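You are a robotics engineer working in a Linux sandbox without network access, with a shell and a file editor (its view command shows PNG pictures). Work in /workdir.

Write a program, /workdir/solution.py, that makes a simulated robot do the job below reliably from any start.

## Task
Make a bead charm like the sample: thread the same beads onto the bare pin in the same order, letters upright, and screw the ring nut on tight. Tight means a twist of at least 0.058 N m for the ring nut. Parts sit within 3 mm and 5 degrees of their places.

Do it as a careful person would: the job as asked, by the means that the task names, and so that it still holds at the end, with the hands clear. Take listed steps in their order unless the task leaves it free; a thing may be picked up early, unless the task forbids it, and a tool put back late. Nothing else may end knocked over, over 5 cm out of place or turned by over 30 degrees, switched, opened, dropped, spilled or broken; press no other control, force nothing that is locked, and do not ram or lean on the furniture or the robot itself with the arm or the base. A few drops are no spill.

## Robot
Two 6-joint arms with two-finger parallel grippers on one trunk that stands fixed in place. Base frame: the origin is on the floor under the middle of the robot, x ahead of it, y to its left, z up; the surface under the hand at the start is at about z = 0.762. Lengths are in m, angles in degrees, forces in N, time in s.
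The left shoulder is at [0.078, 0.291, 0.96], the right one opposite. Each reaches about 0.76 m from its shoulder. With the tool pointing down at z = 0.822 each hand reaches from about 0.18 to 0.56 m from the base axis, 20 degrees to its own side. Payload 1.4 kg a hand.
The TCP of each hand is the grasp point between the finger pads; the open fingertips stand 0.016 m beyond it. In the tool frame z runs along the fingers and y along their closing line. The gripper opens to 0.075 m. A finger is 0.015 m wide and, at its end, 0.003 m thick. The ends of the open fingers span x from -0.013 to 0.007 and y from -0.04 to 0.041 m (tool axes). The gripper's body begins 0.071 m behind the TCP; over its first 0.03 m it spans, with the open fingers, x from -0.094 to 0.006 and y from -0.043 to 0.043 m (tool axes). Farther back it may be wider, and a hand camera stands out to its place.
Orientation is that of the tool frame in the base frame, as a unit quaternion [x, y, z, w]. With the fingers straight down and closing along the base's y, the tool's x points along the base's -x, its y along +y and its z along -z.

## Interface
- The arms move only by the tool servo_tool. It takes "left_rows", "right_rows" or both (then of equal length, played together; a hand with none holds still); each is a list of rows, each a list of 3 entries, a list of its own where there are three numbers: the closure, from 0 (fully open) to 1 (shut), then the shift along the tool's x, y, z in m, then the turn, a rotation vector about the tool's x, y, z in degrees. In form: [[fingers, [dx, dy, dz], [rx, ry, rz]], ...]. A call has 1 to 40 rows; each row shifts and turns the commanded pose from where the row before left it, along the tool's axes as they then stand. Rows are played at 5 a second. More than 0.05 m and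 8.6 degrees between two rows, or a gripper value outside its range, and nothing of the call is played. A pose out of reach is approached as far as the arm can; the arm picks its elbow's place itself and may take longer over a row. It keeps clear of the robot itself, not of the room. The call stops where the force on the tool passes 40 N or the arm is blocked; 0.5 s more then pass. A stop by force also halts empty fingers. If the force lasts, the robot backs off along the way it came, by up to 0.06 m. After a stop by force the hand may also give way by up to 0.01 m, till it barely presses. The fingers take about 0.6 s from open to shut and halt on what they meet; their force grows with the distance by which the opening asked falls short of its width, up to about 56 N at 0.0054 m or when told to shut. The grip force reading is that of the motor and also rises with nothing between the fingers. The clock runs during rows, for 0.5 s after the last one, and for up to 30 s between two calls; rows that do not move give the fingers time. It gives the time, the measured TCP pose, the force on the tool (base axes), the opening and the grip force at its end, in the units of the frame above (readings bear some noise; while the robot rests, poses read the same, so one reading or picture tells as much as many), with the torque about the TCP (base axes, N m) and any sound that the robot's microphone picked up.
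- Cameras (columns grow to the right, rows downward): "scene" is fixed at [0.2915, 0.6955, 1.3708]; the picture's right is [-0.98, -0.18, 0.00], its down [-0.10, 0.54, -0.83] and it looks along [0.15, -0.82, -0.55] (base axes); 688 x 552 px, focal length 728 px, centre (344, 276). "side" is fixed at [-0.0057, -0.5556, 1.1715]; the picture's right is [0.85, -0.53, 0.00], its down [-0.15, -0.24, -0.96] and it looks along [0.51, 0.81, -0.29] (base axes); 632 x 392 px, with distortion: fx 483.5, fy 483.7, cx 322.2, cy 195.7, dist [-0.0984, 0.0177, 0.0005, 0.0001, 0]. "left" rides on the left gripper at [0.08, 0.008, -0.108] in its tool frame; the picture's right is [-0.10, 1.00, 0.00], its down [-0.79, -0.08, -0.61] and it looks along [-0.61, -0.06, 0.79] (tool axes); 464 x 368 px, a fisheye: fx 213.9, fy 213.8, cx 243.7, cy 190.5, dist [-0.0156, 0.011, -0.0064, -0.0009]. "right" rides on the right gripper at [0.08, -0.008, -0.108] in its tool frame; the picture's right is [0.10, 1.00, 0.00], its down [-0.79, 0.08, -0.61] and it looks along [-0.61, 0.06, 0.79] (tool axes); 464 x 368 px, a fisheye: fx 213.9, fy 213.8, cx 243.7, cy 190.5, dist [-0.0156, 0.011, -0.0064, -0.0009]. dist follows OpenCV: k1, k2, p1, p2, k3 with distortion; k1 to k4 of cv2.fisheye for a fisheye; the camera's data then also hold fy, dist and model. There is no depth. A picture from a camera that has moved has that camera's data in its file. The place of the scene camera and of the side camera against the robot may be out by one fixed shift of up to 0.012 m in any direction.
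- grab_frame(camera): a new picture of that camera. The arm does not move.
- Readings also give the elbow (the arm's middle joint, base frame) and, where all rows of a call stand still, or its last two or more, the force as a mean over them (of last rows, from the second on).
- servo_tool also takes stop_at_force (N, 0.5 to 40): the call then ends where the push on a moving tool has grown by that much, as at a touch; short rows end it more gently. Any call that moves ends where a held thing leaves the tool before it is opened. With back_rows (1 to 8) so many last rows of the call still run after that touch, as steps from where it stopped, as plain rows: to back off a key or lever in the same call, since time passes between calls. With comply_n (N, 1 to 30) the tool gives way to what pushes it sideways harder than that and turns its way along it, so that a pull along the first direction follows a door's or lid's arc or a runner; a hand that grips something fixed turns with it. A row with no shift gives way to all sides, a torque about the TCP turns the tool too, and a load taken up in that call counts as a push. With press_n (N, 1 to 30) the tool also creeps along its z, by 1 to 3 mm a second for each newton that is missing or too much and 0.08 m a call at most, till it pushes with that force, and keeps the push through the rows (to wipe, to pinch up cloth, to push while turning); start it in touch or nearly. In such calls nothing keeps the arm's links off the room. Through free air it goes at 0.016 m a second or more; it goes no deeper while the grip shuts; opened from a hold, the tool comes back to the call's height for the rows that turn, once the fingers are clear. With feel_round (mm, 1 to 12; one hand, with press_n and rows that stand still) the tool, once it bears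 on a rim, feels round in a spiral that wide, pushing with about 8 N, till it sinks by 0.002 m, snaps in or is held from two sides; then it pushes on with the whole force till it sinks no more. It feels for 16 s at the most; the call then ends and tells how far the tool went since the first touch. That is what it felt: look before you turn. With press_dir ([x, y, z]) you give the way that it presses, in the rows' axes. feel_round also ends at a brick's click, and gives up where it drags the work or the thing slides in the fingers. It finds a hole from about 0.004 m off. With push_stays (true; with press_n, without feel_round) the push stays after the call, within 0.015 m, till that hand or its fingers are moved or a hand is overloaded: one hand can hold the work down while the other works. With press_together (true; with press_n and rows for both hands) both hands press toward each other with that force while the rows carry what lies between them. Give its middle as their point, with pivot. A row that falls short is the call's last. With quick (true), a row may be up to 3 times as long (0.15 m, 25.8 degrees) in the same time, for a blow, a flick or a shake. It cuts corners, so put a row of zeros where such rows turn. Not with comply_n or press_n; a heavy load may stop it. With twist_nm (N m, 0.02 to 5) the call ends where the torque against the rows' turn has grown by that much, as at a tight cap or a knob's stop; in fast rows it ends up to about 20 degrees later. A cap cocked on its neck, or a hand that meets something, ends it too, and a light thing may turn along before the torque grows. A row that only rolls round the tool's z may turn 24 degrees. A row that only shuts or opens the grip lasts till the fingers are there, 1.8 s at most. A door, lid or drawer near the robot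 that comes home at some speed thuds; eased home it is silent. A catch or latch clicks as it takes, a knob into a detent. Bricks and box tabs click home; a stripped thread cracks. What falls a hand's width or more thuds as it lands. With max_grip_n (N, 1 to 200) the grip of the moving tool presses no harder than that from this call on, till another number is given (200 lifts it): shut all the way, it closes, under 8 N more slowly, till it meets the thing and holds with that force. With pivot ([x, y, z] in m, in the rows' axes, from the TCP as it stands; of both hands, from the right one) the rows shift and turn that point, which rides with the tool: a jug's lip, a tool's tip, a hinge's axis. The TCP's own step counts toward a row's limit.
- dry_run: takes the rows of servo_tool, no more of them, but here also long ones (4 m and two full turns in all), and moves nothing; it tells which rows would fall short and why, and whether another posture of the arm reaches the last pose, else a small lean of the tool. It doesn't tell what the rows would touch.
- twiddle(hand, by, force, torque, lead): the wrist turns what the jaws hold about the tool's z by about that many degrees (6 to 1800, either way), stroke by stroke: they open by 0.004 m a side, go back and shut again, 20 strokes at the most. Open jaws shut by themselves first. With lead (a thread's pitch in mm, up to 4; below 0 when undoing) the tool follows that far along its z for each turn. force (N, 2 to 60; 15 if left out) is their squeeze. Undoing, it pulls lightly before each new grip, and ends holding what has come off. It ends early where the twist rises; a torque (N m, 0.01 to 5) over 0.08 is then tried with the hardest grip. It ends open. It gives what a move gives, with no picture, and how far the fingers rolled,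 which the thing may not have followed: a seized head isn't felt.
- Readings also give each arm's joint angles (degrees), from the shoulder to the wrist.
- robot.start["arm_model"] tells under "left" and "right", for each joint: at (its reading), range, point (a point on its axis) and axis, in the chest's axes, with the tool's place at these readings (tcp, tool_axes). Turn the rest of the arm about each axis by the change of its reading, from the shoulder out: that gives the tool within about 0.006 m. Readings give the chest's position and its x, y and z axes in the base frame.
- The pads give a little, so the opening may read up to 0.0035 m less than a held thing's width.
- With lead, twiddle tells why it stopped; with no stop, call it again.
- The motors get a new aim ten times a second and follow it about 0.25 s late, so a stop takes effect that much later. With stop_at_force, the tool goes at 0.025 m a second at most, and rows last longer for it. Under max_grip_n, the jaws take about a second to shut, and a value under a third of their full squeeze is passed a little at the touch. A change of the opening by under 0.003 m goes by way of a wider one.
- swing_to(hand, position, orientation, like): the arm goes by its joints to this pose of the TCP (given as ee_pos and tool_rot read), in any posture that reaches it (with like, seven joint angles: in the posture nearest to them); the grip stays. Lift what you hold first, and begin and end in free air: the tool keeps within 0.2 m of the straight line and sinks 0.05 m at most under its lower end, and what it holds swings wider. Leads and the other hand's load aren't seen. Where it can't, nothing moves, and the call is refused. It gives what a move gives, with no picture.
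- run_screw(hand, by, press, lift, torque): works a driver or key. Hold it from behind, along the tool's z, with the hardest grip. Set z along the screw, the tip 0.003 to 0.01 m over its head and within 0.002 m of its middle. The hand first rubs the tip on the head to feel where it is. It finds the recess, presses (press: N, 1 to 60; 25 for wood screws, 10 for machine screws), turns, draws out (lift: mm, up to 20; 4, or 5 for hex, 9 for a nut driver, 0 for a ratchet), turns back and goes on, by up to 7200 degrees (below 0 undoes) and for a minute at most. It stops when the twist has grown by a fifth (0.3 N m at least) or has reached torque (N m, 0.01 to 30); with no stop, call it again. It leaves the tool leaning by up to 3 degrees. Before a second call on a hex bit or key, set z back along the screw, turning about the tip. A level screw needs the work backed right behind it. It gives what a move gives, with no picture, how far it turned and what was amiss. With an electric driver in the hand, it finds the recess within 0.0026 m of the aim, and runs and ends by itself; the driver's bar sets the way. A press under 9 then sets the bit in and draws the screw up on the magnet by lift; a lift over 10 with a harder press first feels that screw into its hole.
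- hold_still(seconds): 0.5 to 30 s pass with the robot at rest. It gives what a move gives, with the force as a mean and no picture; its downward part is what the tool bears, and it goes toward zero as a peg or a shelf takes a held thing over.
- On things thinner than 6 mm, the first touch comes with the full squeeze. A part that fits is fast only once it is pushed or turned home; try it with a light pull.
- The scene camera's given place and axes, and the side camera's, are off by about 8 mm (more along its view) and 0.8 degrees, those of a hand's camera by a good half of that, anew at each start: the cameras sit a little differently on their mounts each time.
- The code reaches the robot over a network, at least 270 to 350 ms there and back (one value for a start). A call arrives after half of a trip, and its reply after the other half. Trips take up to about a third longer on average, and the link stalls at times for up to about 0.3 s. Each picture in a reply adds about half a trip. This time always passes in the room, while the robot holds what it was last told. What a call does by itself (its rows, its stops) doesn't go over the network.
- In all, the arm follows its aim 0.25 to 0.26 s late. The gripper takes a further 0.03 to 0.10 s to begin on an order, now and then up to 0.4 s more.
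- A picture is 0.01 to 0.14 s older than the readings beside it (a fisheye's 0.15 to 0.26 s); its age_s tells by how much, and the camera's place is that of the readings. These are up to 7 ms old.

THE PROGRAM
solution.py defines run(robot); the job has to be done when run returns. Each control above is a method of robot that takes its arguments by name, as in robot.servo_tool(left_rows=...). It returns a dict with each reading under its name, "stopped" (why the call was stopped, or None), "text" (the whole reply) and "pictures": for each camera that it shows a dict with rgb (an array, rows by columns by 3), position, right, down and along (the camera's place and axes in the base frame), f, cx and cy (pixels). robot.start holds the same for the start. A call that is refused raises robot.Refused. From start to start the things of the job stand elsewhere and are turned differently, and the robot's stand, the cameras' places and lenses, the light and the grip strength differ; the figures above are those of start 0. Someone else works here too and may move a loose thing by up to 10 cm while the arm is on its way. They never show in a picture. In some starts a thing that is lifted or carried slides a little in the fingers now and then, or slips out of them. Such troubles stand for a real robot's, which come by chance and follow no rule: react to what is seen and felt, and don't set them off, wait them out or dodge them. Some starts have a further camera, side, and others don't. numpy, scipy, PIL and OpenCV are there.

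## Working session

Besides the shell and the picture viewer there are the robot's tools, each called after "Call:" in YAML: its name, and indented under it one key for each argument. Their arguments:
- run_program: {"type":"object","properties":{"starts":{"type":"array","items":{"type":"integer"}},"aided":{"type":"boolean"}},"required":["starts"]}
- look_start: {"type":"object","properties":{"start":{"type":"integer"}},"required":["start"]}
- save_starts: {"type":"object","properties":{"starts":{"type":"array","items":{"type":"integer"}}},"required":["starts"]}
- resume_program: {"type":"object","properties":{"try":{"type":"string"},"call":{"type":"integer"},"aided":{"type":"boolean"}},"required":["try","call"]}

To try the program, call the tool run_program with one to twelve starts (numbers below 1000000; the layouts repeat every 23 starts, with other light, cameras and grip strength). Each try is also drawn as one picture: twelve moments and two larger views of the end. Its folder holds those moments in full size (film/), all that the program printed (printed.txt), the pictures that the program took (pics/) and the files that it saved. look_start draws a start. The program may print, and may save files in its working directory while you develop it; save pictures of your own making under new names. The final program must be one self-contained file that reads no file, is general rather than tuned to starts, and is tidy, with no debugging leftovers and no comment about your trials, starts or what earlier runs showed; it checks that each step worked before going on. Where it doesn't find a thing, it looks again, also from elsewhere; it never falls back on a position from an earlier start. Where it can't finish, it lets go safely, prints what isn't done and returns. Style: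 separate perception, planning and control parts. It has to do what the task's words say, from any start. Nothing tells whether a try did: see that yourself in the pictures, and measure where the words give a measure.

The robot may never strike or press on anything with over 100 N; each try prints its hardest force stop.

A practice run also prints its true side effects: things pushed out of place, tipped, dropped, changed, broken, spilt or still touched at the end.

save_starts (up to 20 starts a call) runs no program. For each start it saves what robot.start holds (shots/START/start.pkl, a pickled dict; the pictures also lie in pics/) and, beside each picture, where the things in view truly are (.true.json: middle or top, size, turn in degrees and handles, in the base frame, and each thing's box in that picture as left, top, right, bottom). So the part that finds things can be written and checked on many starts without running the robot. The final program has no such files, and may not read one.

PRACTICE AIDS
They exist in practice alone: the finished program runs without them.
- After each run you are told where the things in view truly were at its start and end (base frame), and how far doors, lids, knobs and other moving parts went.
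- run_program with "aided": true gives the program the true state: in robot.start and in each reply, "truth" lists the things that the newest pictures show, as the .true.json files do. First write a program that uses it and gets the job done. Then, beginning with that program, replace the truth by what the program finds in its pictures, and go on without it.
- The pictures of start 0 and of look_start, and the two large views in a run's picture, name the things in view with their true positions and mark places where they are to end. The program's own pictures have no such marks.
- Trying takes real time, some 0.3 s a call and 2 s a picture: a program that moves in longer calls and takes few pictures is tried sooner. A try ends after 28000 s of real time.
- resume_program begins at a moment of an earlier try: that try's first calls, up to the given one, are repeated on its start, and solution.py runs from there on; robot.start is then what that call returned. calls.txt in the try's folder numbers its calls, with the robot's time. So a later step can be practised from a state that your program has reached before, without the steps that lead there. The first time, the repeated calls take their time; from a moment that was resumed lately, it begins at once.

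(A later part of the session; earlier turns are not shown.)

```bash
cd /workdir && cat src/20_view.py src/30_gauge.py src/32_chart.py
```

```text
# ======================================================================================
# Perception: single pictures
# ======================================================================================

def step(x):
    return np.clip(0.5 + x / 2, 0, 1).astype(np.float32)


def grown(mask, pixels):
    disc = cv2.getStructuringElement(cv2.MORPH_ELLIPSE, (2 * pixels + 1, 2 * pixels + 1))
    return cv2.dilate(mask.astype(np.uint8), disc) > 0


def sample(image, pixels):
    flat = np.ascontiguousarray(pixels, np.float32).reshape(-1, 2)
    padded = np.resize(flat, (-(-len(flat) // 1000), 1000, 2))
    values = cv2.remap(image, padded, None, cv2.INTER_LINEAR, borderMode=cv2.BORDER_REPLICATE)
    return values.reshape(-1, *image.shape[2:])[:len(flat)].reshape(pixels.shape[:-1] + image.shape[2:])


def tones_of(rgb):
    log = np.log(np.maximum(rgb, 0) + 8)
    return np.stack([log[..., 0] - log[..., 1], log[..., 2] - log[..., 1], log.mean(-1)], -1)


class View:
    """One picture of a hand's camera, with its lens, its colours and the best estimate of its pose."""

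    def __init__(self, picture, opening):
        self.rgb = np.asarray(picture["rgb"], np.float32)
        self.focal = np.array([picture["f"], picture.get("fy", picture["f"])])
        self.centre = np.array([picture["cx"], picture["cy"]]) - 0.5
        self.fisheye = picture.get("model") == "fisheye"
        self.dist = np.asarray(picture.get("dist", np.zeros(4)))
        axes = np.array([picture["right"], picture["down"], picture["along"]]).T
        self.pose = Pose(np.array(picture["position"]), from_rotvec(to_rotvec(axes)))
        self.opening = opening
        self.clear = self.shows(np.dstack(np.indices(self.rgb.shape[:2])[::-1]))
        tones = tones_of(cv2.GaussianBlur(self.rgb, (0, 0), 0.5))
        red, blue, bright = tones.transpose(2, 0, 1)
        wood = (red > 0.14) & (red < 0.45) & (blue < -0.15) & (blue > -0.55) & (bright > 4.0)
        self.wood_tone = np.median(tones[wood], axis=0) if wood.sum() > 1500 else np.float32([0.24, -0.30, 4.9])
        self.tones = tones - self.wood_tone

    def _bend(self, r):
        k, r2 = self.dist, r * r
        return 1 + r2 * (k[0] + r2 * (k[1] + self.fisheye * r2 * (k[2] + r2 * k[3])))

    def project(self, points, pose=None):
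        pose = pose or self.pose
        v = (np.asarray(points) - pose.p) @ pose.R
        off = np.maximum(np.hypot(v[..., 0], v[..., 1]), 1e-9)
        angle = np.minimum(np.arctan2(off, v[..., 2]), 1.5)
        r = angle if self.fisheye else np.minimum(np.tan(angle), 2)
        return self.centre + self.focal * v[..., :2] * (r * self._bend(r) / off)[..., None]

    def rays(self, pixels):
        """Directions in the camera's own axes."""
        m = (np.asarray(pixels, float) - self.centre) / self.focal
        bent = r = np.maximum(np.linalg.norm(m, axis=-1, keepdims=True), 1e-9)
        for _ in range(5):
            r = bent / self._bend(r)
        angle = r if self.fisheye else np.arctan(r)
        return np.concatenate([m / bent * np.sin(angle), np.cos(angle)], -1)

    def at_height(self, ray, z):
        direction = self.pose.R @ ray
        return self.pose.p + direction * (z - self.pose.p[2]) / min(direction[2], -1e-3)

    def scale(self, point):
        """Pixels per metre at a point."""
        return self.focal[0] / norm(point - self.pose.p)

    def shows(self, pixels, margin=2.0):
        height, width = self.rgb.shape[:2]
        inside = np.all((pixels >= margin) & (pixels <= (width - 1 - margin, height - 1 - margin)), axis=-1)
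        return inside & (np.linalg.norm((pixels - self.centre) / self.focal, axis=-1) < 1.06 - margin / self.focal[0])

    def is_clear(self, pixels):
        return sample(self.clear.astype(np.float32), pixels) > 0.99

    def hide_hand(self, mount):
        """Leave out the pixels that the camera's own hand covers."""
        covered = np.zeros(self.rgb.shape[:2], np.uint8)
        pieces = [finger[:, k:k + 2].reshape(-1, 3) for finger in finger_sections(self.opening, FINGER_Z)
                  for k in range(len(FINGER_Z) - 1)]
        pieces.append(MM * np.array(list(product((-94, 8), np.linspace(-54, 54, 7), (-66, -100, -200)))))
        for piece in pieces:
            outline = cv2.convexHull(np.round(16 * self.project(piece, mount)).astype(np.int32))
            cv2.fillConvexPoly(covered, outline, 1, shift=4)
        self.clear &= ~grown(covered, 2)

    def likeness(self, hue):
        """For each pixel, from 0 to 1, how much it looks like the hue and unlike its possible surroundings."""
        chroma, bright = self.tones[..., :2], self.tones[..., 2]
        if hue in ("black", "white", "board"):
            own = np.float32(COLOURS.get(hue, BOARD)[:2])
            neutral = step((0.2 - np.linalg.norm(chroma - own, axis=-1)) / 0.08)
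            not_pink = step((0.1 - (chroma - own) @ np.float32([0.7, 0.7])) / 0.04)
            return neutral * {"black": step((-0.45 - bright) / 0.15), "white": step((bright - 0.14) / 0.12) * not_pink,
                              "board": step((0.33 - np.abs(bright + 0.1)) / 0.08)}[hue]
        if hue == "wood":
            return step((0.15 - np.linalg.norm(chroma, axis=-1)) / 0.05) * step((bright + 0.55) / 0.1)
        rivals = [WOOD, BOARD, PAPER] + [tone for name, tone in COLOURS.items() if HUES[name] != hue]
        rate = np.zeros_like(bright)
        for own in (np.float32(tone[:2]) for name, tone in COLOURS.items() if HUES[name] == hue):
            gaps = own - np.float32(rivals)[:, :2]
            normals = gaps / np.sum(gaps * gaps, axis=1, keepdims=True)
            nearest = (normals @ chroma.reshape(-1, 2).T - (normals @ own)[:, None]).min(0)
            rate = np.maximum(rate, step((nearest.reshape(rate.shape) + 0.5) / 0.25))
        return rate


@dataclass(eq=False)
class Blob:
    """A patch of one hue that has about a bead's size."""
    hue: str
    ray: np.ndarray
    spread: float
    wood: float
    board: float
    dark: float


def find_blobs(view):
    grounds = [view.likeness(name) for name in ("wood", "board")] + [step((-0.3 - view.tones[..., 2]) / 0.1)]
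    blobs = []
    for hue in sorted(set(HUES.values())):
        likeness = view.likeness(hue)
        mask = cv2.morphologyEx(((likeness > 0.5) & view.clear).astype(np.uint8), cv2.MORPH_CLOSE, np.ones((3, 3)))
        for contour in cv2.findContours(mask, cv2.RETR_EXTERNAL, cv2.CHAIN_APPROX_SIMPLE)[0]:
            x, y, width, height = cv2.boundingRect(contour)
            if not (3 <= min(width, height) and max(width, height) <= min(80, 3.5 * min(width, height))):
                continue
            window = np.s_[max(y - 6, 0):y + height + 6, max(x - 6, 0):x + width + 6]
            corner = np.array([window[1].start, window[0].start])
            body = cv2.fillConvexPoly(np.zeros_like(mask[window]), cv2.convexHull(contour - corner), 1) > 0
            fringe = grown(body, 1)
            if not view.clear[window][fringe].all():
                continue
            weights = np.where(~grown(~body, 1), 1, likeness[window])[fringe]
            ray = unit(weights @ view.rays(np.argwhere(fringe)[:, ::-1] + corner))
            ring = grown(body, 5) & ~grown(body, 2) & view.clear[window]
            if ring.any():
                blobs.append(Blob(hue, ray, np.sqrt(weights.sum()) / view.focal[0],
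                                  *(float(ground[window][ring].mean()) for ground in grounds)))
    return blobs


def find_dark_edges(view, pixels, normals, reach):
    """Search along each outward normal for the edge of a dark thing; gives the edges and how clear they are."""
    steps = np.arange(-reach - 2.5, reach + 2.6, 0.5)
    bright = sample(view.tones[..., 2], pixels[:, None] + steps[:, None] * normals[:, None])
    means = ndimage.uniform_filter1d(bright, 3, axis=1)
    inside, outside, middles = means[:, 1:-7], means[:, 7:-1], steps[4:-4]
    rise = np.maximum(outside - inside, 0)
    clarity = step((-0.3 - inside) / 0.15) * (1 - 0.85 * step((-0.3 - outside) / 0.15)) * rise / (rise + 0.09)
    best = np.argmax(clarity * (1 - 0.3 * (middles / reach) ** 2), axis=1)
    offsets = middles[best]
    for _ in range(2):
        fine = offsets[:, None] + np.arange(-2, 2.1, 0.5)
        grey = sample(view.rgb, pixels[:, None] + fine[..., None] * normals[:, None]).sum(-1)
        slope = np.maximum(np.diff(grey, axis=1), 0) ** 2 + 1e-9
        offsets = (slope * (fine[:, 1:] - 0.25)).sum(1) / slope.sum(1)
    return pixels + offsets[:, None] * normals, clarity[np.arange(len(best)), best]


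def finger_edges(opening):
    """Points on the fingers' outlines as the hand's camera sees them, with each one's run and outward side."""
    depths = np.linspace(14, -22, 19) * MM
    here, further = finger_sections(opening, depths), finger_sections(opening, depths - MM)
    points, runs, outward = [], [], []
    for side, finger, next_finger in zip((1, -1), here, further):
        end = np.tile(FINGER_CORNER + side * (opening / 2 + 1.5 * MM) * EY, (3, 1))
        points += [finger[1], finger[2], end]
        runs += [next_finger[1], next_finger[2], end + MM * EY]
        outward += [finger[1] + side * MM * EY, finger[2] - side * MM * EY, end + MM * UP]
    return np.vstack(points), np.vstack(runs), np.vstack(outward)


def fit_mount(views, given):
    """Where the camera truly sits on its hand, from the outline of the fingers."""
    def mount(error):
        return Pose(given.p + error[:3] * MM, from_rotvec(error[3:]) @ given.R)

    outlines, error = [finger_edges(view.opening) for view in views], np.zeros(6)
    for reach in (18, 12, 7, 4, 3, 2):
        found = []
        for view, outline in zip(views, outlines):
            pixels, run, outward = (view.project(points, mount(error)) for points in outline)
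            normals = unit(run - pixels)[:, ::-1] * (1, -1)
            normals *= np.sign(np.sum((outward - pixels) * normals, axis=1, keepdims=True))
            edges, clarity = find_dark_edges(view, pixels, normals, reach)
            found.append((view, outline[0], edges, normals * (clarity * (clarity > 0.4) / (0.1 * reach + 0.1))[:, None]))

        def misfit(trial):
            rows = [np.sum((view.project(points, mount(trial)) - edges) * normals, axis=1)
                    for view, points, edges, normals in found]
            return np.concatenate(rows + [trial / (5, 5, 5, 0.3, 0.3, 0.3)])

        error = least_squares(misfit, error, loss="soft_l1").x
    return mount(error)


# ======================================================================================
# Perception: the arms' true poses and the landmarks' places, from all pictures together
# ======================================================================================

class ArmModel:
    """How a hand's true pose follows from its joint readings.

    The errors are: joint offsets, joint flex under gravity, a turn and a shift of the tool, and a shift of the base.
    """
    SPREAD = np.r_[[2.5] * 6, 0.01, 0.3, 0.4, 0.8, 0.8, 0.8, [0.7] * 3, [1.5 * MM] * 3, MM, MM, 3 * MM]
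    PLAY = np.array([0.10, 0.10, 0.12, 0.20, 0.20, 0.25])

    def __init__(self, linkage, mount, slots):
        self.linkage, self.mount, self.slots = linkage, mount, slots
        self.errors = np.zeros(len(self.SPREAD))

    def _bent(self, joints):
        return self.errors[:6] + self.errors[6:12] * self.linkage.gravity_torques(joints)

    def _tool_error(self):
        return Pose(self.errors[15:18], from_rotvec(self.errors[12:15]))

    def chain(self, joints, play=0.0):
        tool, pivots, axes = self.linkage.chain(joints + self._bent(joints) + play)
        return (tool @ self._tool_error()).shifted(self.errors[18:]), pivots + self.errors[18:], axes

    def hand(self, joints, play=0.0):
        return self.chain(joints, play)[0]

    def joints(self, hand, play=0.0):
        """The readings at which the hand truly has this pose."""
        true = self.linkage.joints(hand.shifted(-self.errors[18:]) @ self._tool_error().inverse()) - play
        return true - self._bent(true - self._bent(true))


@dataclass(eq=False)
class Landmark:
    slots: np.ndarray
    place: np.ndarray
    expected: np.ndarray
    spread: np.ndarray


@dataclass(eq=False)
class Shot:
    """A picture with the readings at which it was taken and what has been recognised in it."""
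    arm: ArmModel
    view: View
    joints: np.ndarray
    blobs: list = field(default_factory=list)
    play: np.ndarray = field(default_factory=lambda: np.zeros(6))
    sightings: dict = field(default_factory=dict)
    equations: tuple = None

    @property
    def hand(self):
        return self.arm.hand(self.joints, self.play)

    def refresh(self):
        self.view.pose = self.hand @ self.arm.mount

    def sight(self, landmark, point, across, along=np.inf):
        """Note that the landmark shows at this point in the camera's axes, give or take so much."""
        weights = shortest_turn(UP, point).T / np.array([across, across, along])[:, None]
        self.sightings[landmark] = point, weights


class Gauge:
    """Least-squares adjustment of the arms' errors and the landmarks' places."""

    def __init__(self):
        self.size, self.arms, self.landmarks, self.shots = 0, [], [], []

    def _slots(self, count):
        self.size += count
        return np.arange(self.size - count, self.size)

    def add_arm(self, linkage, mount):
        self.arms.append(ArmModel(linkage, mount, self._slots(len(ArmModel.SPREAD))))
        return self.arms[-1]

    def add_landmark(self, place, spread):
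        self.landmarks.append(Landmark(self._slots(3), np.array(place), np.array(place), np.array(spread)))
        return self.landmarks[-1]

    def adjust(self, shots, tolerances=(6, 3, 2)):
        """Work the given shots in anew, doubting sightings that are off by more than so many spreads."""
        for tolerance in tolerances:
            plays = [(shot, self._linearise(shot, tolerance)) for shot in shots]
            values = self._solve()
            for shot, play in plays:
                shot.play = play(values)
        for shot in shots:
            shot.refresh()

    def _solve(self):
        matrix, vector = np.zeros((self.size, self.size)), np.zeros(self.size)
        for arm in self.arms:
            matrix[arm.slots, arm.slots] = arm.SPREAD ** -2
        for mark in self.landmarks:
            weights = 1 / (mark.spread ** 2 + (mark.place - mark.expected) ** 2 / 2)
            matrix[mark.slots, mark.slots], vector[mark.slots] = weights, weights * mark.expected
        for slots, block, part in (shot.equations for shot in self.shots if shot.equations):
            matrix[np.ix_(slots, slots)] += block
            vector[slots] += part
        values = np.linalg.solve(matrix, vector)
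        for arm in self.arms:
            arm.errors = values[arm.slots]
        for mark in self.landmarks:
            mark.place = values[mark.slots]
        return values

    @staticmethod
    def _linearise(shot, tolerance):
        """Store the shot's normal equations with its joint play eliminated; gives a function for that play."""
        arm, marks = shot.arm, list(shot.sightings)
        if not marks:
            shot.equations = None
            return lambda values: np.zeros(6)
        hand, pivots, axes = arm.chain(shot.joints, shot.play)
        camera = hand @ arm.mount
        places = np.array([mark.place for mark in marks])
        points, weights = (np.array(column) for column in zip(*shot.sightings.values()))
        misfit = np.einsum("nij,nj->ni", weights, camera.inverse().apply(places) - points)
        trust = (1 + np.sum(misfit ** 2, axis=1) / tolerance ** 2) ** -0.5
        by_place = weights @ camera.R.T * trust[:, None, None]
        axes, pivots = np.vstack([axes, hand.R.T]), np.vstack([pivots, np.tile(hand.p, (3, 1))])
        by_turn = -np.einsum("nij,nkj->nik", by_place, np.cross(np.radians(axes), places[:, None] - pivots))
        by_play = by_turn[..., :6].reshape(-1, 6)
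        slopes = np.hstack([by_play, by_play * arm.linkage.gravity_torques(shot.joints), by_turn[..., 6:].reshape(-1, 3),
                            -(by_place @ hand.R).reshape(-1, 3), -by_place.reshape(-1, 3), block_diag(*by_place)])
        wanted = slopes @ np.r_[arm.errors, places.ravel()] + by_play @ shot.play - (misfit * trust[:, None]).ravel()
        firmness = np.linalg.inv(np.eye(len(wanted)) + (by_play * arm.PLAY ** 2) @ by_play.T)
        slots = np.concatenate([arm.slots] + [mark.slots for mark in marks])
        shot.equations = slots, slopes.T @ firmness @ slopes, slopes.T @ firmness @ wanted
        return lambda values: arm.PLAY ** 2 * (by_play.T @ firmness @ (wanted - slopes @ values[slots]))


# ======================================================================================
# Perception: the table and what stands on it
# ======================================================================================

CHART_CORNER, CHART_CELL, CHART_SIZE = np.array([0.10, -0.50]), 2.5 * MM, (480, 320)


def chart_cells(points):
    return (points[..., :2] - CHART_CORNER) / CHART_CELL


def chart_points(z):
    rows, columns = np.indices(CHART_SIZE)
    return np.dstack([CHART_CORNER[0] + CHART_CELL * columns, CHART_CORNER[1] + CHART_CELL * rows, np.full(CHART_SIZE, z)])


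def distance_to(region):
    """For each cell of the chart the distance to the region, negative inside it."""
    outside, inside = (cv2.distanceTransform(m.astype(np.uint8), cv2.DIST_L2, 5) for m in (~region, region))
    return CHART_CELL * np.clip(np.where(region, 0.5 - inside, outside - 0.5), -400, 400)
```

```bash
cd /workdir && cat src/40_plan.py src/50_control.py
```

```text
# ======================================================================================
# Planning
# ======================================================================================

def hand_balls(opening):
    """Balls that fill the hand, as rows of x, y, z and radius in tool axes; the finger ends come first."""
    balls = []
    for z, count in ((14, 3), (10, 3), (5, 4), (-1, 4), (-8, 4), (-17, 4), (-28, 4), (-42, 5)):
        back, thickness = (np.interp(-z * MM, -FINGER_Z, row) for row in (FINGER_BACK, FINGER_THICKNESS))
        radius = thickness / 2 + 0.4 * MM
        balls += [(x, side * (opening + thickness) / 2, z * MM, radius) for side in (1, -1)
                  for x in np.linspace(FINGER_FRONT - radius, back + radius, count)]
    body = [(x, y, -76, 26) for x in (-70, -44, -18) for y in (-28, 0, 28)]
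    body += [(-44, 0, z, 33) for z in (-115, -145, -175)] + [(-90, 0, -175, 32), (80, 0, -108, 25)]
    body += [(x, 0, -112, 13) for x in (0, 20, 40, 58)]
    return np.vstack([balls, MM * np.array(body)])


FINGER_END_BALLS = 28


class Obstacles:
    """Everything standing on the table: upright posts, and slabs of any outline."""

    def __init__(self, posts, slabs):
        self.posts = np.array(posts, np.float32).reshape(-1, 4)
        self.slabs = slabs

    def gaps(self, centres, radii):
        """The least gap from a set of balls to the posts and to each slab."""
        centres = centres.astype(np.float32)
        x, y, z = (centres[..., k, None] for k in range(3))
        beside = np.hypot(x - self.posts[:, 0], y - self.posts[:, 1]) - self.posts[:, 2]
        distances = [self._distance(beside, z - self.posts[:, 3]).min(-1)]
        distances += [self._distance(sample(outline, chart_cells(centres)), z[..., 0] - top) for outline, top in self.slabs]
        return np.stack([(distance - radii).min(-1) for distance in distances], -1)

    @staticmethod
    def _distance(beside, above):
        return np.hypot(np.maximum(beside, 0), np.maximum(above, 0)) + np.minimum(np.maximum(beside, above), 0)

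    def arm_gaps(self, arm, joints, opening, load=None):
        """Gaps of the finger ends, and of the rest of the arm with its load, for a stack of joint readings."""
        hand, pivots, _ = arm.chain(joints)
        balls = hand_balls(opening)
        if load is not None:
            balls = np.vstack([balls, load])
        links = [pivots[:, 4], pivots[:, 3]] + [pivots[:, 3] + share * (pivots[:, 2] - pivots[:, 3]) for share in (0.2, 0.4, 0.6)]
        centres = np.concatenate([hand.apply(balls[:, :3]), np.stack(links, 1)], axis=1)
        radii = np.r_[balls[:, 3], [42 * MM] * len(links)]
        ends, rest = np.s_[:FINGER_END_BALLS], np.s_[FINGER_END_BALLS:]
        above_table = (centres[:, rest, 2] - radii[rest]).min(1) - TABLE_Z
        return self.gaps(centres[:, ends], radii[ends]), np.c_[self.gaps(centres[:, rest], radii[rest]), above_table]


def shortfall(value, wanted):
    return np.maximum(1 - value / wanted, 0) ** 2


def plan_route(arm, obstacles, start, goal, opening, load=None):
    """Waypoints in joint readings that lead clear of everything from start to goal."""
    def detours(joints):
        pose = arm.hand(joints)
        azimuth, high = heading(np.cross(pose.R[:, 1], UP)), np.r_[pose.p[:2], max(pose.p[2], CRUISE_Z)]
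        poses = [pose.shifted(lift * UP) for lift in (0.05, 0.12)] + [pose.shifted(0.03 * UP - 0.08 * pose.axis)]
        poses += [Pose(high, R) for R in (pose.R, tool_frame(azimuth, 35), tool_frame(joints[0], 55))]
        poses += [Pose(np.r_[(arm.linkage.base + out * level(joints[0]))[:2], z], tool_frame(joints[0], lean))
                  for out, z, lean in ((0.22, CRUISE_Z, 15), (0.35, CRUISE_Z + 0.04, 40))]
        return [joints] + [q for q in map(arm.joints, poses) if arm.linkage.leeway(q) > 2]

    ends = arm.hand(np.array([start, goal])).p

    def cost(a, b):
        span = np.abs(b - a).max()
        path = np.linspace(a, b, int(span / 2.5) + 2)
        gaps = np.hstack(obstacles.arm_gaps(arm, path, opening, load)).min(1)
        from_ends = np.linalg.norm(arm.hand(path).p[:, None] - ends, axis=-1).min(1)
        return span / 100 + 30 * shortfall(gaps, np.minimum(0.004 + 0.3 * from_ends, 0.025)).max() if span else 0.0

    direct = cost(start, goal)
    if direct < np.abs(goal - start).max() / 100 + 0.1:
        return [goal]
    firsts = sorted(((cost(start, q), q) for q in detours(start)), key=lambda pair: pair[0])
    lasts = sorted(((cost(q, goal), q) for q in detours(goal)), key=lambda pair: pair[0])
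    best, route = direct, [goal]
    for (to_first, first), (from_last, last) in product(firsts, lasts):
        if to_first + from_last + np.abs(last - first).max() / 100 < best:
            total = to_first + cost(first, last) + from_last
            if total < best:
                best, route = total, [first, last, goal]
    return route


def pinch_point(lean, height):
    """The middle of the pads at so much above their lowest corner, in the axes of a leaning tool."""
    R = tool_frame(0, lean)
    outline = (np.c_[np.r_[FINGER_FRONT, FINGER_FRONT, FINGER_BACK[:5]], np.zeros(7), np.r_[-0.03, FINGER_Z[0], FINGER_Z[:5]]]) @ R.T
    lowest = np.argmin(outline[:, 2])
    z = outline[lowest, 2] + height
    near, far = outline[:lowest + 1][::-1], outline[lowest:]
    return np.array([(np.interp(z, near[:, 2], near[:, 0]) + np.interp(z, far[:, 2], far[:, 0])) / 2, 0, z]) @ R


# ======================================================================================
# Control
# ======================================================================================

def read_pose(reply, side):
    return Pose(np.array(reply[f"{side}_ee_pos"]), Rotation.from_quat(reply[f"{side}_tool_rot"]).as_matrix())


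class Hand:
    """Moves one hand to true poses, making up for the arm's errors and for the friction in its joints."""
    FRICTION = np.array([0.17, 0.8, 0.55, 0.85, 0.45, 0.3])
    SLACK = np.array([0.12, 0.7, 0.3, 0.6, 0.3, 0.2])
    ROW_SHIFT, ROW_TURN, CALL_ROWS = 0.04, 7.0, 40

    def __init__(self, robot, side, gauge):
        self.robot, self.side, self.gauge = robot, side, gauge
        start = robot.start
        self.linkage = Linkage(np.array(start["chest position"]) + (0.06, 0.3 * SIDES[side], 0))
        camera = View(start["pictures"][side], FULL_OPENING).pose
        self.model = gauge.add_arm(self.linkage, read_pose(start, side).inverse() @ camera)
        self.reply = start
        self.joints = self.linkage.joints(read_pose(start, side))
        self.lead = np.zeros(6)
        self.play = np.zeros(6)
        self.closure = 0.0

    @property
    def pose(self):
        return self.model.hand(self.joints, self.play)

    @property
    def opening(self):
        return self.reply[f"{self.side}_opening"]

    def _note(self, reply, commanded):
        """Take in a reply; `lead` is how far each joint's command stands ahead of it."""
        joints = self.linkage.joints(read_pose(reply, self.side))
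        self.play = self.play * np.exp(-(joints - self.joints) ** 2 / 15 ** 2)
        self.reply, self.joints = reply, joints
        self.lead = np.clip(commanded - joints, -self.FRICTION, self.FRICTION) * (not reply["stopped"])

    def _steps(self, commands):
        """The shifts and turns from each joint command to the next, and their lengths in rows."""
        poses = self.linkage.tool(commands)
        steps = poses[:-1].inverse() @ poses[1:]
        turns = to_rotvec(steps.R)
        return steps.p, turns, np.maximum(np.linalg.norm(steps.p, axis=1) / self.ROW_SHIFT,
                                          np.linalg.norm(turns, axis=1) / self.ROW_TURN)

    def _play(self, commands, **options):
        """Send joint commands, one to a row where they fit; gives why the arm stopped early, or None."""
        commands = np.vstack([self.joints + self.lead, commands])
        splits = (self._steps(commands)[2] / 1.15).astype(int) + 1
        commands = np.vstack([commands[0]] + [np.linspace(a, b, n + 1)[1:] for a, b, n in zip(commands, commands[1:], splits)])
        for first in range(0, len(commands) - 1, self.CALL_ROWS):
            chunk = commands[first:first + self.CALL_ROWS + 1]
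            rows = [[self.closure, shift.tolist(), rotation.tolist()] for shift, rotation, _ in zip(*self._steps(chunk))]
            reply = self.robot.servo_tool(**{f"{self.side}_rows": rows}, **options)
            self._note(reply, chunk[-1])
            if reply["stopped"]:
                return reply["stopped"]
        return None

    def follow(self, path, speed=1.0, **options):
        """Run through a dense path of joint readings, easing in and out."""
        path = np.vstack([self.joints, path])
        along = np.r_[0, np.cumsum(self._steps(path)[2] / speed + 1e-9)]
        ramp = [share for share in (0.15, 0.5) if along[-1] > 4 * share]
        shares = np.r_[ramp[1:], np.ones(max(int(np.ceil(along[-1] - sum(ramp + ramp[1:]))), 1)), ramp[::-1]]
        marks = np.r_[0, np.cumsum(shares)] * along[-1] / shares.sum()
        aims = np.column_stack([np.interp(marks, along, column) for column in path.T])
        leads, anchor = [self.lead], aims[0]
        for aim in aims[1:]:
            moved = np.abs(aim - anchor) > 0.15
            leads.append(np.where(moved, np.sign(aim - anchor) * self.FRICTION, leads[-1]))
            anchor = np.where(moved, aim, anchor)
        return self._play((aims + leads)[1:], **options)

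    def travel(self, waypoints, **options):
        """Go through waypoints given as joint readings."""
        corners = np.vstack([self.joints, waypoints])
        return self.follow(np.vstack([np.linspace(a, b, 20)[1:] for a, b in zip(corners, corners[1:])]), **options)

    def move(self, target, **options):
        """Take the hand to a true pose along a straight line."""
        line = self.pose.toward(target, np.linspace(0, 1, 12)[1:])
        return self.follow(self.model.joints(line, self.play), **options)

    def step_joints(self, change, rows=1, **options):
        """Turn some joints a little and leave the others at rest in their friction."""
        slack = self.SLACK * np.sign(change)
        lead = np.where(change * (self.lead - slack) < 0, slack, self.lead)
        return self._play(self.joints + lead + np.linspace(0, change, rows + 1)[1:], **options)

    def nudge(self, point, target, across, along, tries=7):
        """Bring a point that rides with the hand near a target, using as few of the three big joints as will do."""
        weights = 1 / np.array([across, across, along])
        for left in range(tries, -1, -1):
            hand, pivots, axes = self.model.chain(self.joints, self.play)
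            error = (target - hand.apply(point)) * weights
            arrived = norm(error[:2]) < 1 and abs(error[2]) < 1
            if arrived or not left:
                return arrived
            slopes = (np.cross(np.radians(axes), hand.apply(point) - pivots) * weights).T
            choices = [np.linalg.pinv(slopes * (used + (0, 0, 0))) @ error for used in product((0, 1), repeat=3) if any(used)]
            change = min(choices, key=lambda c: norm(slopes @ c - error) ** 2 + 0.3 * np.sum(np.abs(c) > 1e-6))
            self.step_joints(change.round(6))

    def set_fingers(self, opening, rows=1, **options):
        self.closure = float(np.clip(1 - opening / FULL_OPENING, 0, 1))
        self._play([self.joints + self.lead] * rows, **options)

    def shoot(self):
        view = View(self.robot.grab_frame(camera=self.side)["pictures"][self.side], self.opening)
        shot = Shot(self.model, view, self.joints, play=self.play)
        shot.refresh()
        return shot
```

```bash
cd /workdir && cat dev/log.py dev/aid.py dev/aid2.py dev/e9.py dev/e10.py
```

```text
import pickle as _pickle
np.set_printoptions(precision=4, suppress=True, linewidth=170)
class Tap:
    """records every call"""
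    def __init__(s, robot):
        s._r = robot; s.start = robot.start; s.Refused = robot.Refused; s.log = [('start', {}, robot.start, '')]; s.tag = ''
        s.truth = {t['name']: t for t in robot.start.get('truth', [])}
    def __getattr__(s, name):
        f = getattr(s._r, name)
        def call(**kw):
            r = f(**kw); s.log.append((name, kw, r, s.tag))
            for t in r.get('truth', []) or []: s.truth[t['name']] = t
            return r
        return call
    def save(s):
        out = []
        for n, kw, r, tag in s.log:
            r = dict(r); r['pictures'] = {c: dict(p, rgb=cv2.imencode('.png', np.asarray(p['rgb']))[1]) for c, p in r.get('pictures', {}).items()}
            out.append((n, kw, r, tag))
        _pickle.dump(out, open('log.pkl', 'wb'))

SURVEY = [(0.30, 0.28, -10, 10, 75), (0.30, 0.10, -20, 14, 30), (0.42, 0.08, -5, 35, 75), (0.38, 0.15, 30, 32, 10),
          (0.46, 0.30, -5, 35, 50), (0.44, 0.28, -65, 35, 75)]
ORDER = ['black disc bead','teal barrel bead','green letter bead','yellow letter bead','orange letter bead','pink letter bead','white disc bead','purple round bead']
SH = dict(disc=DISC, barrel=BARREL, letter=CUBE, round=ROUND, nut=NUT)
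CORNER = dict(disc=1.5, barrel=3, letter=3, round=2.5, nut=15.5)
_f = open('notes.txt', 'w')
def say(*a): print(*a, file=_f, flush=True)
def calibrate_truth(g,shots,T):
    marks={}
    for n,t in T.items():
        if n.endswith('bead') or n=='ring nut':
            marks[n]=(g.add_landmark(t['centre'],[.5*MM]*3),HUES[n.split()[0] if n!='ring nut' else 'gold'])
    for gate in (8,4,2,1): associate(g,shots,marks,gate)
    return marks
def associate(g,shots,marks,gate):
    for sh in shots:
        sh.sightings={}
        for n,(m,hue) in marks.items():
            v=sh.view.pose.inverse().apply(m.place); d=norm(v)
            c=[(angle_between(b.ray,v),k) for k,b in enumerate(sh.blobs) if b.hue==hue and .008<b.spread*d<.03]
            if c and min(c)[0]<gate: sh.sight(m,sh.blobs[min(c)[1]].ray*d,1*MM)
    g.adjust(shots,(gate*4,gate*2))
def park(h): return h.model.joints(Pose(np.array([0.28, 0.32 * SIDES[h.side], CRUISE_Z]), tool_frame(0, 15)))
def survey(robot):
    g = Gauge(); H = {s: Hand(robot, s, g) for s in SIDES}
    for h in H.values():
        p = h.pose
        if p.p[2] < 1.0: h.move(Pose(np.r_[p.p[:2], CRUISE_Z], tool_frame(h.joints[0], 32)))
    for h in H.values(): h.travel([park(h)])
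    robot.tag = 'survey'
    for s, h in H.items():
        shots = []
        for x, y, az, lean, op in SURVEY:
            q = h.model.joints(Pose(np.array([x, y * SIDES[s], CRUISE_Z]), tool_frame(az * SIDES[s], lean)))
            h.closure = 1 - op / 75; r = h.travel([q]); shots.append(h.shoot())
        h.closure = 0; h.travel([park(h)])
        h.model.mount = fit_mount([x.view for x in shots], h.model.mount)
        for x in shots: x.view.hide_hand(h.model.mount); x.blobs = find_blobs(x.view); x.refresh()
        g.shots += shots
    marks = calibrate_truth(g, g.shots, robot.truth)
    return g, H, marks
def obstacles(T, skip=()):
    posts = []
    for n, t in T.items():
        c = t['centre']
        if n in skip: continue
        if n == 'sample charm': posts += [(c[0], c[1], 0.05, 0.79), (c[0], c[1], 0.015, 0.975)]
        elif n == 'charm pin': posts += [(c[0], c[1], 0.034, 0.78), (c[0], c[1], 0.013, 0.787), (c[0], c[1], 0.004, 0.936)]
        elif n.endswith('bead') or n == 'ring nut': posts += [(c[0], c[1], 0.012, t['foot_top_z'][1])]
    P = chart_points(0); b = T['charm pin']['centre']
    return Obstacles(posts, [(distance_to((P[..., 1] > b[1] + 0.31) & (P[..., 0] < b[0] + 0.1)), 0.82), (distance_to(P[..., 0] < 0.175), 0.845)])
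def settle(h, target, tol=0.3*MM, n=6):
    es = []
    for k in range(n):
        e = norm(h.pose.p - target.p); es.append(round(e * 1e3, 2))
        if e < tol: break
        h.move(target)
    return es
def plan(H, T, n):
    t = T[n]; shape = SH[n.split()[1]]; c = np.array(t['centre']); ob = obstacles(T, [n]); ob2 = obstacles(T, [n, 'charm pin'] + ORDER); best = None
    azs = np.arange(-130, 131, 10.) if shape in (DISC, ROUND, BARREL) else wrap(t['yaw'] + np.arange(4) * 90.) if shape is CUBE else wrap(t['yaw'] + np.arange(2) * 180.)
    op = (4 * MM + 16 * MM if shape is NUT else shape.width + 14 * MM); tip = np.r_[T['charm pin']['centre'][:2], PIN_TIP_Z]
    for s, h in H.items():
        for lean in range(25, 56, 5):
            pinch = pinch_point(lean, (23.7 * MM if shape is NUT else shape.height / 2) - CORNER[shape.name] * MM)
            cc = c + (6.2 * MM * UP if shape is NUT else 0)
            R = tool_frame(azs, lean); cost = ((lean - 35) / 10) ** 2 + np.zeros(len(azs))
            for up in (0, 0.02, 0.06):
                q = h.model.joints(Pose(cc + up * UP - R @ pinch, R)); ends, rest = ob.arm_gaps(h.model, q, op)
                cost += 10 * shortfall(ends.min(1), 0.005) + 10 * shortfall(rest.min(1), 0.012) + 10 * shortfall(h.linkage.leeway(q), 5) + ((azs - q[:, 0]) / 80) ** 2
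            a2 = np.arange(-120, 121, 10.); R2 = tool_frame(a2, lean)
            q = h.model.joints(Pose(tip + (shape.height / 2 + 0.01) * UP - R2 @ pinch, R2))
            c2 = 20 * shortfall(h.linkage.leeway(q), 12) + 20 * shortfall(np.hstack(ob2.arm_gaps(h.model, q, op)).min(1), 0.03) + ((a2 - q[:, 0]) / 40) ** 2
            k, k2 = np.argmin(cost), np.argmin(c2)
            if best is None or cost[k] + c2[k2] < best[0]: best = cost[k] + c2[k2], h, azs[k], lean, a2[k2], pinch, op, cc
    return best
def tr(robot, n): t = robot.truth[n]; return np.array(t['centre']) * 1e3, t['yaw'], t['tilt']
def pick(robot, g, H, marks, n, grip=25):
    T = dict(robot.truth); cost, h, az, lean, az2, pinch, op, c = plan(H, T, n); shape = SH[n.split()[1]]
    say('==', n, h.side, 'cost %.1f' % cost, az, lean, az2)
    for o in H.values():
        if o is not h and np.abs(o.joints - park(o)).max() > 5: o.travel(plan_route(o.model, obstacles(T), o.joints, park(o), 0.05))
    R = tool_frame(az, lean); G = Pose(c - R @ pinch, R); h.closure = 1 - op / FULL_OPENING
    robot.tag = 'look ' + n
    h.travel(plan_route(h.model, obstacles(T), h.joints, h.model.joints(G.shifted(0.045 * UP)), op))
    sh = h.shoot(); sh.view.hide_hand(h.model.mount); sh.blobs = find_blobs(sh.view); g.shots.append(sh)
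    if norm(np.array(robot.truth[n]['centre']) - T[n]['centre']) > 0.003:
        say('moved'); marks.pop(n, None); return pick(robot, g, H, marks, n, grip)
    for gate in (3, 1.5): associate(g, [sh], marks, gate)
    h.play = sh.play; marks.pop(n, None)
    robot.tag = 'near ' + n; h.move(G.shifted(0.02 * UP)); say('settle', settle(h, G.shifted(0.02 * UP), 0.6 * MM)); h.shoot()
    robot.tag = 'down ' + n; r = h.move(G, speed=0.2); say('down', r, (h.pose.p - G.p) * 1e3, settle(h, G, 0.6 * MM)); h.shoot()
    robot.tag = 'grip ' + n; h.set_fingers(0, rows=6, max_grip_n=grip); h.shoot(); say('grip', h.opening, h.reply[h.side + '_grasp_force'], tr(robot, n), (h.pose.p - G.p) * 1e3)
    held = h.pose.inverse().apply(np.array(robot.truth[n]['centre']))
    robot.tag = 'lift ' + n; r = h.move(G.shifted(0.05 * UP), speed=0.5); h.shoot(); say('lift', r, h.opening, tr(robot, n), h.pose.apply(held) * 1e3)
    return h, lean, az2, held, op, shape
def thread(robot, H, n, h, lean, az2, held, op, shape):
    T = dict(robot.truth); tip = np.r_[T['charm pin']['centre'][:2], PIN_TIP_Z]; R = tool_frame(az2, lean)
    want = tip + (shape.height / 2 + 0.008) * UP; A = Pose(want - R @ held, R)
    robot.tag = 'over ' + n
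    r = h.travel(plan_route(h.model, obstacles(T, [n]), h.joints, h.model.joints(A.shifted(0.015 * UP)), shape.width, np.r_[held, shape.radius])); h.shoot(); say('over', r, h.opening)
    h.move(A)
    for k in range(4):
        es = settle(h, A); h.shoot(); e = want - robot.truth[n]['centre']; say('align', es, e * 1e3, tr(robot, n))
        if norm(e) < 0.9 * MM: break
        A = A.shifted(e)
    robot.tag = 'insert ' + n
    for dz in (6, 10, 14, 19):
        r = h.move(A.shifted(-dz * MM * UP), speed=0.1, stop_at_force=12); h.shoot()
        say('ins', dz, r, (h.pose.p - A.p) * 1e3, tr(robot, n), h.reply[h.side + '_contact_force'])
        if r: break
    return A
def release(robot, n, h, op):
    robot.tag = 'release ' + n
    h.set_fingers(op, rows=4); h.shoot(); say('released', tr(robot, n), [l for l in h.reply['text'].split('\n') if 'sound' in l or 'heard' in l])
    h.move(h.pose.shifted(0.04 * UP)); h.shoot(); say('after', tr(robot, n), robot.truth['charm pin'])
def run(robot):
    robot = Tap(robot)
    try: go(robot)
    finally: robot.save()
def settle(h, target, tol=0.8*MM, n=6):
    ok = h.nudge(np.zeros(3), target.p, 0.8 * MM, 1.0 * MM); return ok, (h.pose.p - target.p) * 1e3
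def thread(robot, H, n, h, lean, az2, held, op, shape):
    T = dict(robot.truth); tip = np.r_[T['charm pin']['centre'][:2], PIN_TIP_Z]; R = tool_frame(az2, lean)
    foot = held - shape.height / 2 * (R.T @ UP); A = Pose(tip + 0.008 * UP - R @ foot, R)
    robot.tag = 'over ' + n
    r = h.travel(plan_route(h.model, obstacles(T, [n]), h.joints, h.model.joints(A.shifted(0.02 * UP)), shape.width, np.r_[held, shape.radius])); h.shoot(); say('over', r, h.opening)
    h.move(A, speed=0.4); es = []
    for k in range(12):
        robot.tag = 'hover ' + n
        for up in (7, 4):
            ok = h.nudge(foot, tip + up * MM * UP + (np.mean(es, 0) if es else 0), 0.5 * MM if up == 4 else MM, 1.5 * MM); h.shoot()
            es.append(h.pose.apply(held) - robot.truth[n]['centre'])
        say('hover', ok, tr(robot, n), np.mean(es, 0) * 1e3)
        robot.tag = 'peck ' + n; p0 = h.pose.apply(foot)
        r = h.step_joints(np.eye(6)[1] * np.degrees((p0[2] - tip[2] + 0.008) / norm((tip - h.linkage.base)[:2])), rows=3); h.shoot()
        say('peck', r, (h.pose.apply(foot) - p0) * 1e3, tr(robot, n), tr(robot, 'charm pin'))
        if robot.truth[n]['centre'][2] - shape.height / 2 < tip[2] - 0.003: break
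        h.move(A)
    if shape is not NUT:
        robot.tag = 'in ' + n
        r = h.move(A.shifted(-(0.008 + (0.013 if n != ORDER[-1] else 0.008)) * UP), speed=0.2); h.shoot(); say('in', r, tr(robot, n), tr(robot, 'charm pin'))
    return A
def settle(h, target, tol=0.8*MM, n=6):
    ok = h.nudge(np.zeros(3), target.p, 0.8 * MM, 1.0 * MM); return ok, (h.pose.p - target.p) * 1e3
def thread(robot, H, n, h, lean, az2, held, op, shape):
    T = dict(robot.truth); tip = np.r_[T['charm pin']['centre'][:2], PIN_TIP_Z]; R = tool_frame(az2, lean)
    foot = held - shape.height / 2 * (R.T @ UP); A = Pose(tip + 0.008 * UP - R @ foot, R)
    robot.tag = 'over ' + n
    r = h.travel(plan_route(h.model, obstacles(T, [n]), h.joints, h.model.joints(A.shifted(0.02 * UP)), shape.width, np.r_[held, shape.radius])); h.shoot(); say('over', r, h.opening)
    h.move(A, speed=0.4); es = []
    for k in range(12):
        robot.tag = 'hover ' + n
        for up in (7, 4):
            ok = h.nudge(foot, tip + up * MM * UP + (np.mean(es, 0) if es else 0), 0.5 * MM if up == 4 else MM, 1.5 * MM); h.shoot()
            es.append(h.pose.apply(held) - robot.truth[n]['centre'])
        say('hover', ok, tr(robot, n), np.mean(es, 0) * 1e3)
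        robot.tag = 'peck ' + n; p0 = h.pose.apply(foot)
        r = h.step_joints(np.eye(6)[1] * np.degrees((p0[2] - tip[2] + 0.008) / norm((tip - h.linkage.base)[:2])), rows=3); h.shoot()
        say('peck', r, (h.pose.apply(foot) - p0) * 1e3, tr(robot, n), tr(robot, 'charm pin'))
        if robot.truth[n]['centre'][2] - shape.height / 2 < tip[2] - 0.003: break
        h.move(A)
    if shape is not NUT:
        robot.tag = 'in ' + n
        r = h.move(A.shifted(-(0.008 + (0.013 if n != ORDER[-1] else 0.008)) * UP), speed=0.2); h.shoot(); say('in', r, tr(robot, n), tr(robot, 'charm pin'))
    return A
def go(robot):
    g, H, marks = survey(robot)
    for n in ORDER + ['ring nut']:
        h, lean, az2, held, op, shape = pick(robot, g, H, marks, n)
        thread(robot, H, n, h, lean, az2, held, op, shape)
        release(robot, n, h, op)
    _pickle.dump({s: (h.model.errors, h.model.mount.p, h.model.mount.R) for s, h in H.items()}, open('model.pkl', 'wb'))
def go(robot):
    n = 'ring nut'; T0 = dict(START_TRUTH); T0.update(robot.truth); robot.truth = T0
    g, H = resumed(robot); say([tr(robot, b)[0][2] for b in ORDER])
    h, lean, az2, held, op, shape = pick(robot, g, H, {}, n); thread(robot, H, n, h, lean, az2, held, op, shape)
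    off = h.pose.apply(held) - robot.truth[n]['centre']; lean = 45
    pinch = pinch_point(lean, 8.2 * MM)
    def at(az):
        c = np.r_[robot.truth['charm pin']['centre'][:2], robot.truth[n]['centre'][2] + 6.2 * MM] + off
        R = tool_frame(az, lean); return Pose(c - R @ pinch, R)
    def state(w):
        r = h.reply; say(w, 'az %.0f' % heading(np.cross(h.pose.R[:, 1], UP)), tr(robot, n), tr(robot, 'charm pin')[1:], 'op %.1f' % (h.opening * 1e3), r['left_grasp_force'], np.array(r['left_torque']) * 100, r.get('heard', ''))
    h.set_fingers(0.04, rows=3); h.shoot(); state('let go'); h.move(at(az2), speed=.3); hi, lo = az2, -90
    def stroke(hi, lo, grip, twist, speed):
        h.follow(h.model.joints(at(np.linspace(heading(np.cross(h.pose.R[:, 1], UP)), hi, 30))))
        h.nudge(pinch, at(hi).apply(pinch), 1.2 * MM, 1.5 * MM); h.shoot()
        h.set_fingers(0, rows=5, max_grip_n=grip); h.shoot(); state('shut')
        A = h.pose; c = at(hi).apply(pinch)
        P = [A.turned(turn(UP, a), c).shifted(a / 360 * MM * UP) for a in np.linspace(0, lo - hi, 30)[1:]]
        r = h.follow(np.array([h.model.joints(p) for p in P]), speed=speed, twist_nm=twist); h.shoot(); state('turn')
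        if r: say('   ', twist, r)
        h.set_fingers(0.04, rows=2); h.shoot(); state('open'); return r
    stops = 0
    for k in range(34):
        robot.tag = 'stroke %d' % k
        if robot.truth[n]['centre'][2] < 0.93: return
        r = stroke(hi, lo, 10, 0.06, 0.6); hi = lo + 45 + (robot.truth[n]['yaw'] - lo - 45) % 90
        stops += bool(r) and robot.truth[n]['centre'][2] < 0.9445
        if stops >= 2: break
    for twist in (0.04, 0.06, 0.08, 0.1, 0.13, 0.16, 0.2, 0.25, 0.3, 0.4, 0.5, 0.7):
        if robot.truth[n]['centre'][2] < 0.93: return
        hi = lo + 25 + (robot.truth[n]['yaw'] - lo - 25) % 180
        if hi > 35: hi -= 90
        stroke(hi, hi - 30, 200, twist, 0.2)
```

```bash
cd /workdir && cat ld.py prep.py an12.py fake.py build.sh mk.sh nt.sh mont.py tr.py; cat shots/0/pics/*scene.true.json | head -c 1800
```

```text
import pickle,cv2,numpy as np
def load(run):
    L=pickle.load(open(run+'/log.pkl','rb'))
    for n,kw,r,tag in L:
        for p in r.get('pictures',{}).values(): p['rgb']=cv2.imdecode(p['rgb'],1)
    return L
import glob
from lib import *
np.set_printoptions(precision=2,suppress=True,linewidth=170)
RUNS=sorted(glob.glob('runs/005_*')+glob.glob('runs/006_*'),key=lambda r:int(r.split('start')[1]))
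def raw(run):
    "start reply, [(side, picture, last reply, tag, truth)]"
    L=load(run); last=L[0][2]; out=[]; T={t['name']:t for t in last.get('truth',[])}
    for n,kw,r,tag in L[1:]:
        if 'left_ee_pos' in r: last=r
        for t in r.get('truth',[]) or []: T[t['name']]=t
        for c,p in r.get('pictures',{}).items(): out.append((c,p,last,tag,dict(T)))
    return L[0][2],out
"""cache: shots with poses calibrated by the truth"""
from ld import *
from an12 import calibrate_truth
import pickle,sys
def shots_of(run):
    st,P=raw(run); g=Gauge(); out=[]; arms={}
    for s in SIDES:
        link=Linkage(np.array(st['chest position'])+(0.06,0.3*SIDES[s],0))
        given=read_pose(st,s).inverse()@View(st['pictures'][s],0).pose
        arms[s]=g.add_arm(link,fit_mount([View(p,r[s+'_opening']) for c,p,r,tag,T in P if c==s and tag=='survey'],given))
    T0=[T for c,p,r,tag,T in P if tag=='survey'][-1]
    for c,p,r,tag,T in P:
        v=View(p,r[c+'_opening']); v.hide_hand(arms[c].mount); sh=Shot(arms[c],v,arms[c].linkage.joints(read_pose(r,c)),find_blobs(v)); sh.refresh()
        v.tones=None; v.rgb=None; out.append((sh,c,p,r,tag,T))
    g.shots=[o[0] for o in out if o[4]=='survey' or o[4].startswith('look')]
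    calibrate_truth(g,g.shots,T0)
    for o in out: o[0].refresh()
    return [dict(pic=p,side=c,opening=r[c+'_opening'],tag=tag,T=T,cam=(sh.view.pose.p,sh.view.pose.R),mount=(sh.arm.mount.p,sh.arm.mount.R),joints=sh.joints) for sh,c,p,r,tag,T in out]
def view_of(d):
    v=View(d['pic'],d['opening']); v.pose=Pose(*d['cam']); v.hide_hand(Pose(*d['mount'])); return v
def cached(run): return pickle.load(open(run+'/shots.pkl','rb'))
if __name__=='__main__':
    for run in sys.argv[1:] or RUNS+['runs/008_start0','runs/013_start4']:
        S=shots_of(run)
        for d in S: d['pic']={k:v for k,v in d['pic'].items()}
        pickle.dump(S,open(run+'/shots.pkl','wb'))
from ld import *
import time
def calibrate_truth(g,shots,T):
    marks={}
    for n,t in T.items():
        if n.endswith('bead') or n=='ring nut':
            marks[n]=(g.add_landmark(t['centre'],[.5*MM]*3),HUES[n.split()[0] if n!='ring nut' else 'gold'])
    for gate in (8,4,2,1):
        for sh in shots:
            sh.sightings={}
            for n,(m,hue) in marks.items():
                v=sh.view.pose.inverse().apply(m.place); d=norm(v)
                c=[(angle_between(b.ray,v),k) for k,b in enumerate(sh.blobs) if b.hue==hue and .008<b.spread*d<.03]
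                if c and min(c)[0]<gate: sh.sight(m,sh.blobs[min(c)[1]].ray*d,1*MM)
        g.adjust(shots,(gate*4,gate*2))
    return marks
if __name__=='__main__':
  for run in RUNS:
    st,P=raw(run); g=Gauge(); shots=[]; t0=time.time()
    for s in SIDES:
        link=Linkage(np.array(st['chest position'])+(0.06,0.3*SIDES[s],0))
        given=read_pose(st,s).inverse()@View(st['pictures'][s],0).pose
        S=[(View(p,r[s+'_opening']),r) for c,p,r,tag,T in P if c==s and tag=='survey']
        arm=g.add_arm(link,fit_mount([v for v,r in S],given))
        for v,r in S:
            v.hide_hand(arm.mount); sh=Shot(arm,v,link.joints(read_pose(r,s)),find_blobs(v)); sh.refresh(); shots.append(sh)
    g.shots=shots; T=[T for c,p,r,tag,T in P if tag=='survey'][-1]; t1=time.time()
    calibrate_truth(g,shots,T)
    res=np.array([np.linalg.norm(np.cross(sh.view.pose.inverse().apply(m.place),unit(pt))) for sh in shots for m,(pt,w) in sh.sightings.items()])*1e3
    print(run,len(res),np.median(res).round(2),np.percentile(res,90).round(2),'%.1f %.1f'%(t1-t0,time.time()-t1),g.arms[0].errors[:12])
"""kinematic stand-in for the robot: checks that a program runs"""
import sys,time,numpy as np
from scipy.spatial.transform import Rotation as Ro
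from tr import *
class Fake:
    class Refused(Exception): pass
    def __init__(s,n):
        s.start=start(n); s.start['truth']=list(truth(n).values()); s.r=dict(s.start); s.n=0; s.rows=0
    def servo_tool(s,left_rows=None,right_rows=None,**kw):
        s.r=dict(s.r,stopped=None,pictures={}); s.n+=1
        for h,rows in (('left',left_rows),('right',right_rows)):
            if not rows: continue
            assert len(rows)<=40; s.rows+=len(rows)
            p=np.array(s.r[h+'_ee_pos']);R=Ro.from_quat(s.r[h+'_tool_rot'])
            for g,d,w in rows:
                assert np.linalg.norm(d)<=.05 and np.linalg.norm(w)<=8.6,(d,w)
                p=p+R.apply(d);R=R*Ro.from_rotvec(w,degrees=True)
            s.r[h+'_ee_pos']=p;s.r[h+'_tool_rot']=R.as_quat();s.r[h+'_opening']=.075*(1-g)
        return s.r
    def grab_frame(s,camera): return dict(pictures={camera:s.start['pictures'][camera]})
if __name__=='__main__':
    import solution
    f=Fake(int(sys.argv[1])); t=time.time(); solution.run(f); print(f.n,f.rows,time.time()-t)
cd /workdir; cat src/*.py > lib.py
cd /workdir; cat src/*.py > lib.py; F=""; for n in "$@"; do F="$F dev/$n.py"; done; cat lib.py dev/log.py $F > solution.py
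sed -e 's/array//g' -e 's/\(\.[0-9]\)[0-9]*/\1/g' -e 's/[](),[]/ /g' -e 's/\. / /g' -e 's/  */ /g' -e 's/None //' $1/notes.txt | cut -c1-${2:-130}
import sys, cv2, numpy as np
def mont(ims, cols, out=None):
    h=max(i.shape[0] for i in ims); w=max(i.shape[1] for i in ims)
    rows=(len(ims)+cols-1)//cols
    M=np.zeros((rows*h,cols*w,3),np.uint8)
    for k,i in enumerate(ims):
        M[(k//cols)*h:(k//cols)*h+i.shape[0],(k%cols)*w:(k%cols)*w+i.shape[1]]=i
    if out: cv2.imwrite(out,M)
    return M
import json,pickle,numpy as np
def truth(s):
    d={}
    for c in ['scene','left','right','side']:
        try:
            for t in json.load(open(f'shots/{s}/pics/000_{c}.true.json'))['things']: d[t['name']]=t
        except FileNotFoundError: pass
    return d
def start(s): return pickle.load(open(f'shots/{s}/start.pkl','rb'))
{"time_s": 0.0, "things": [{"name": "black disc bead", "centre": [0.441, -0.086, 0.768], "size": [0.026, 0.025, 0.012], "yaw": 158.0, "tilt": 0, "foot_top_z": [0.762, 0.774], "box": [332, 319, 350, 333]}, {"name": "teal barrel bead", "centre": [0.426, 0.196, 0.779], "size": [0.019, 0.018, 0.022], "yaw": 16.0, "tilt": 0, "foot_top_z": [0.768, 0.79], "box": [295, 464, 313, 488]}, {"name": "green letter bead", "centre": [0.432, -0.027, 0.771], "size": [0.018, 0.018, 0.018], "yaw": -45.0, "tilt": 0, "foot_top_z": [0.762, 0.78], "box": [330, 341, 348, 362]}, {"name": "yellow letter bead", "centre": [0.352, 0.063, 0.771], "size": [0.018, 0.018, 0.018], "yaw": 57.0, "tilt": 0, "foot_top_z": [0.762, 0.78], "box": [380, 394, 400, 418]}, {"name": "orange letter bead", "centre": [0.64, 0.189, 0.771], "size": [0.018, 0.018, 0.018], "yaw": -10.0, "tilt": 0, "foot_top_z": [0.762, 0.78], "box": [108, 435, 131, 460]}, {"name": "pink letter bead", "centre": [0.53,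 0.083, 0.771], "size": [0.018, 0.018, 0.018], "yaw": -170.0, "tilt": 0, "foot_top_z": [0.762, 0.78], "box": [234, 387, 251, 407]}, {"name": "white disc bead", "centre": [0.391, 0.107, 0.768], "size": [0.026, 0.025, 0.012], "yaw": 108.0, "tilt": 0, "foot_top_z": [0.762, 0.774], "box": [340, 420, 363, 439]}, {"name": "purple round bead", "centre": [0.576, 0.02, 0.771], "size": [0.022, 0.021, 0.019], "yaw": 86.0, "tilt": 0, "foot_top_z": [0.762, 0.781], "box": [215, 351, 232, 368]}, {"name": "ring nut", "centre": [0.51, 0.013, 0.779], "size": [0.023, 0.016, 0.035], "yaw": 27.0, "tilt": 0, "foot_top_z": [0.762, 0.797], "box": [264, 347, 281, 372]}, {"name": "yellow disc bead", "centre": [0.328, 0.185, 0.774], "size": [0.026, 0.025, 0.012], "yaw": -91.0, "tilt": 0, "foot_top_z": [0.768, 0.78], "box": [385, 475, 409, 497]}, {"name":
```

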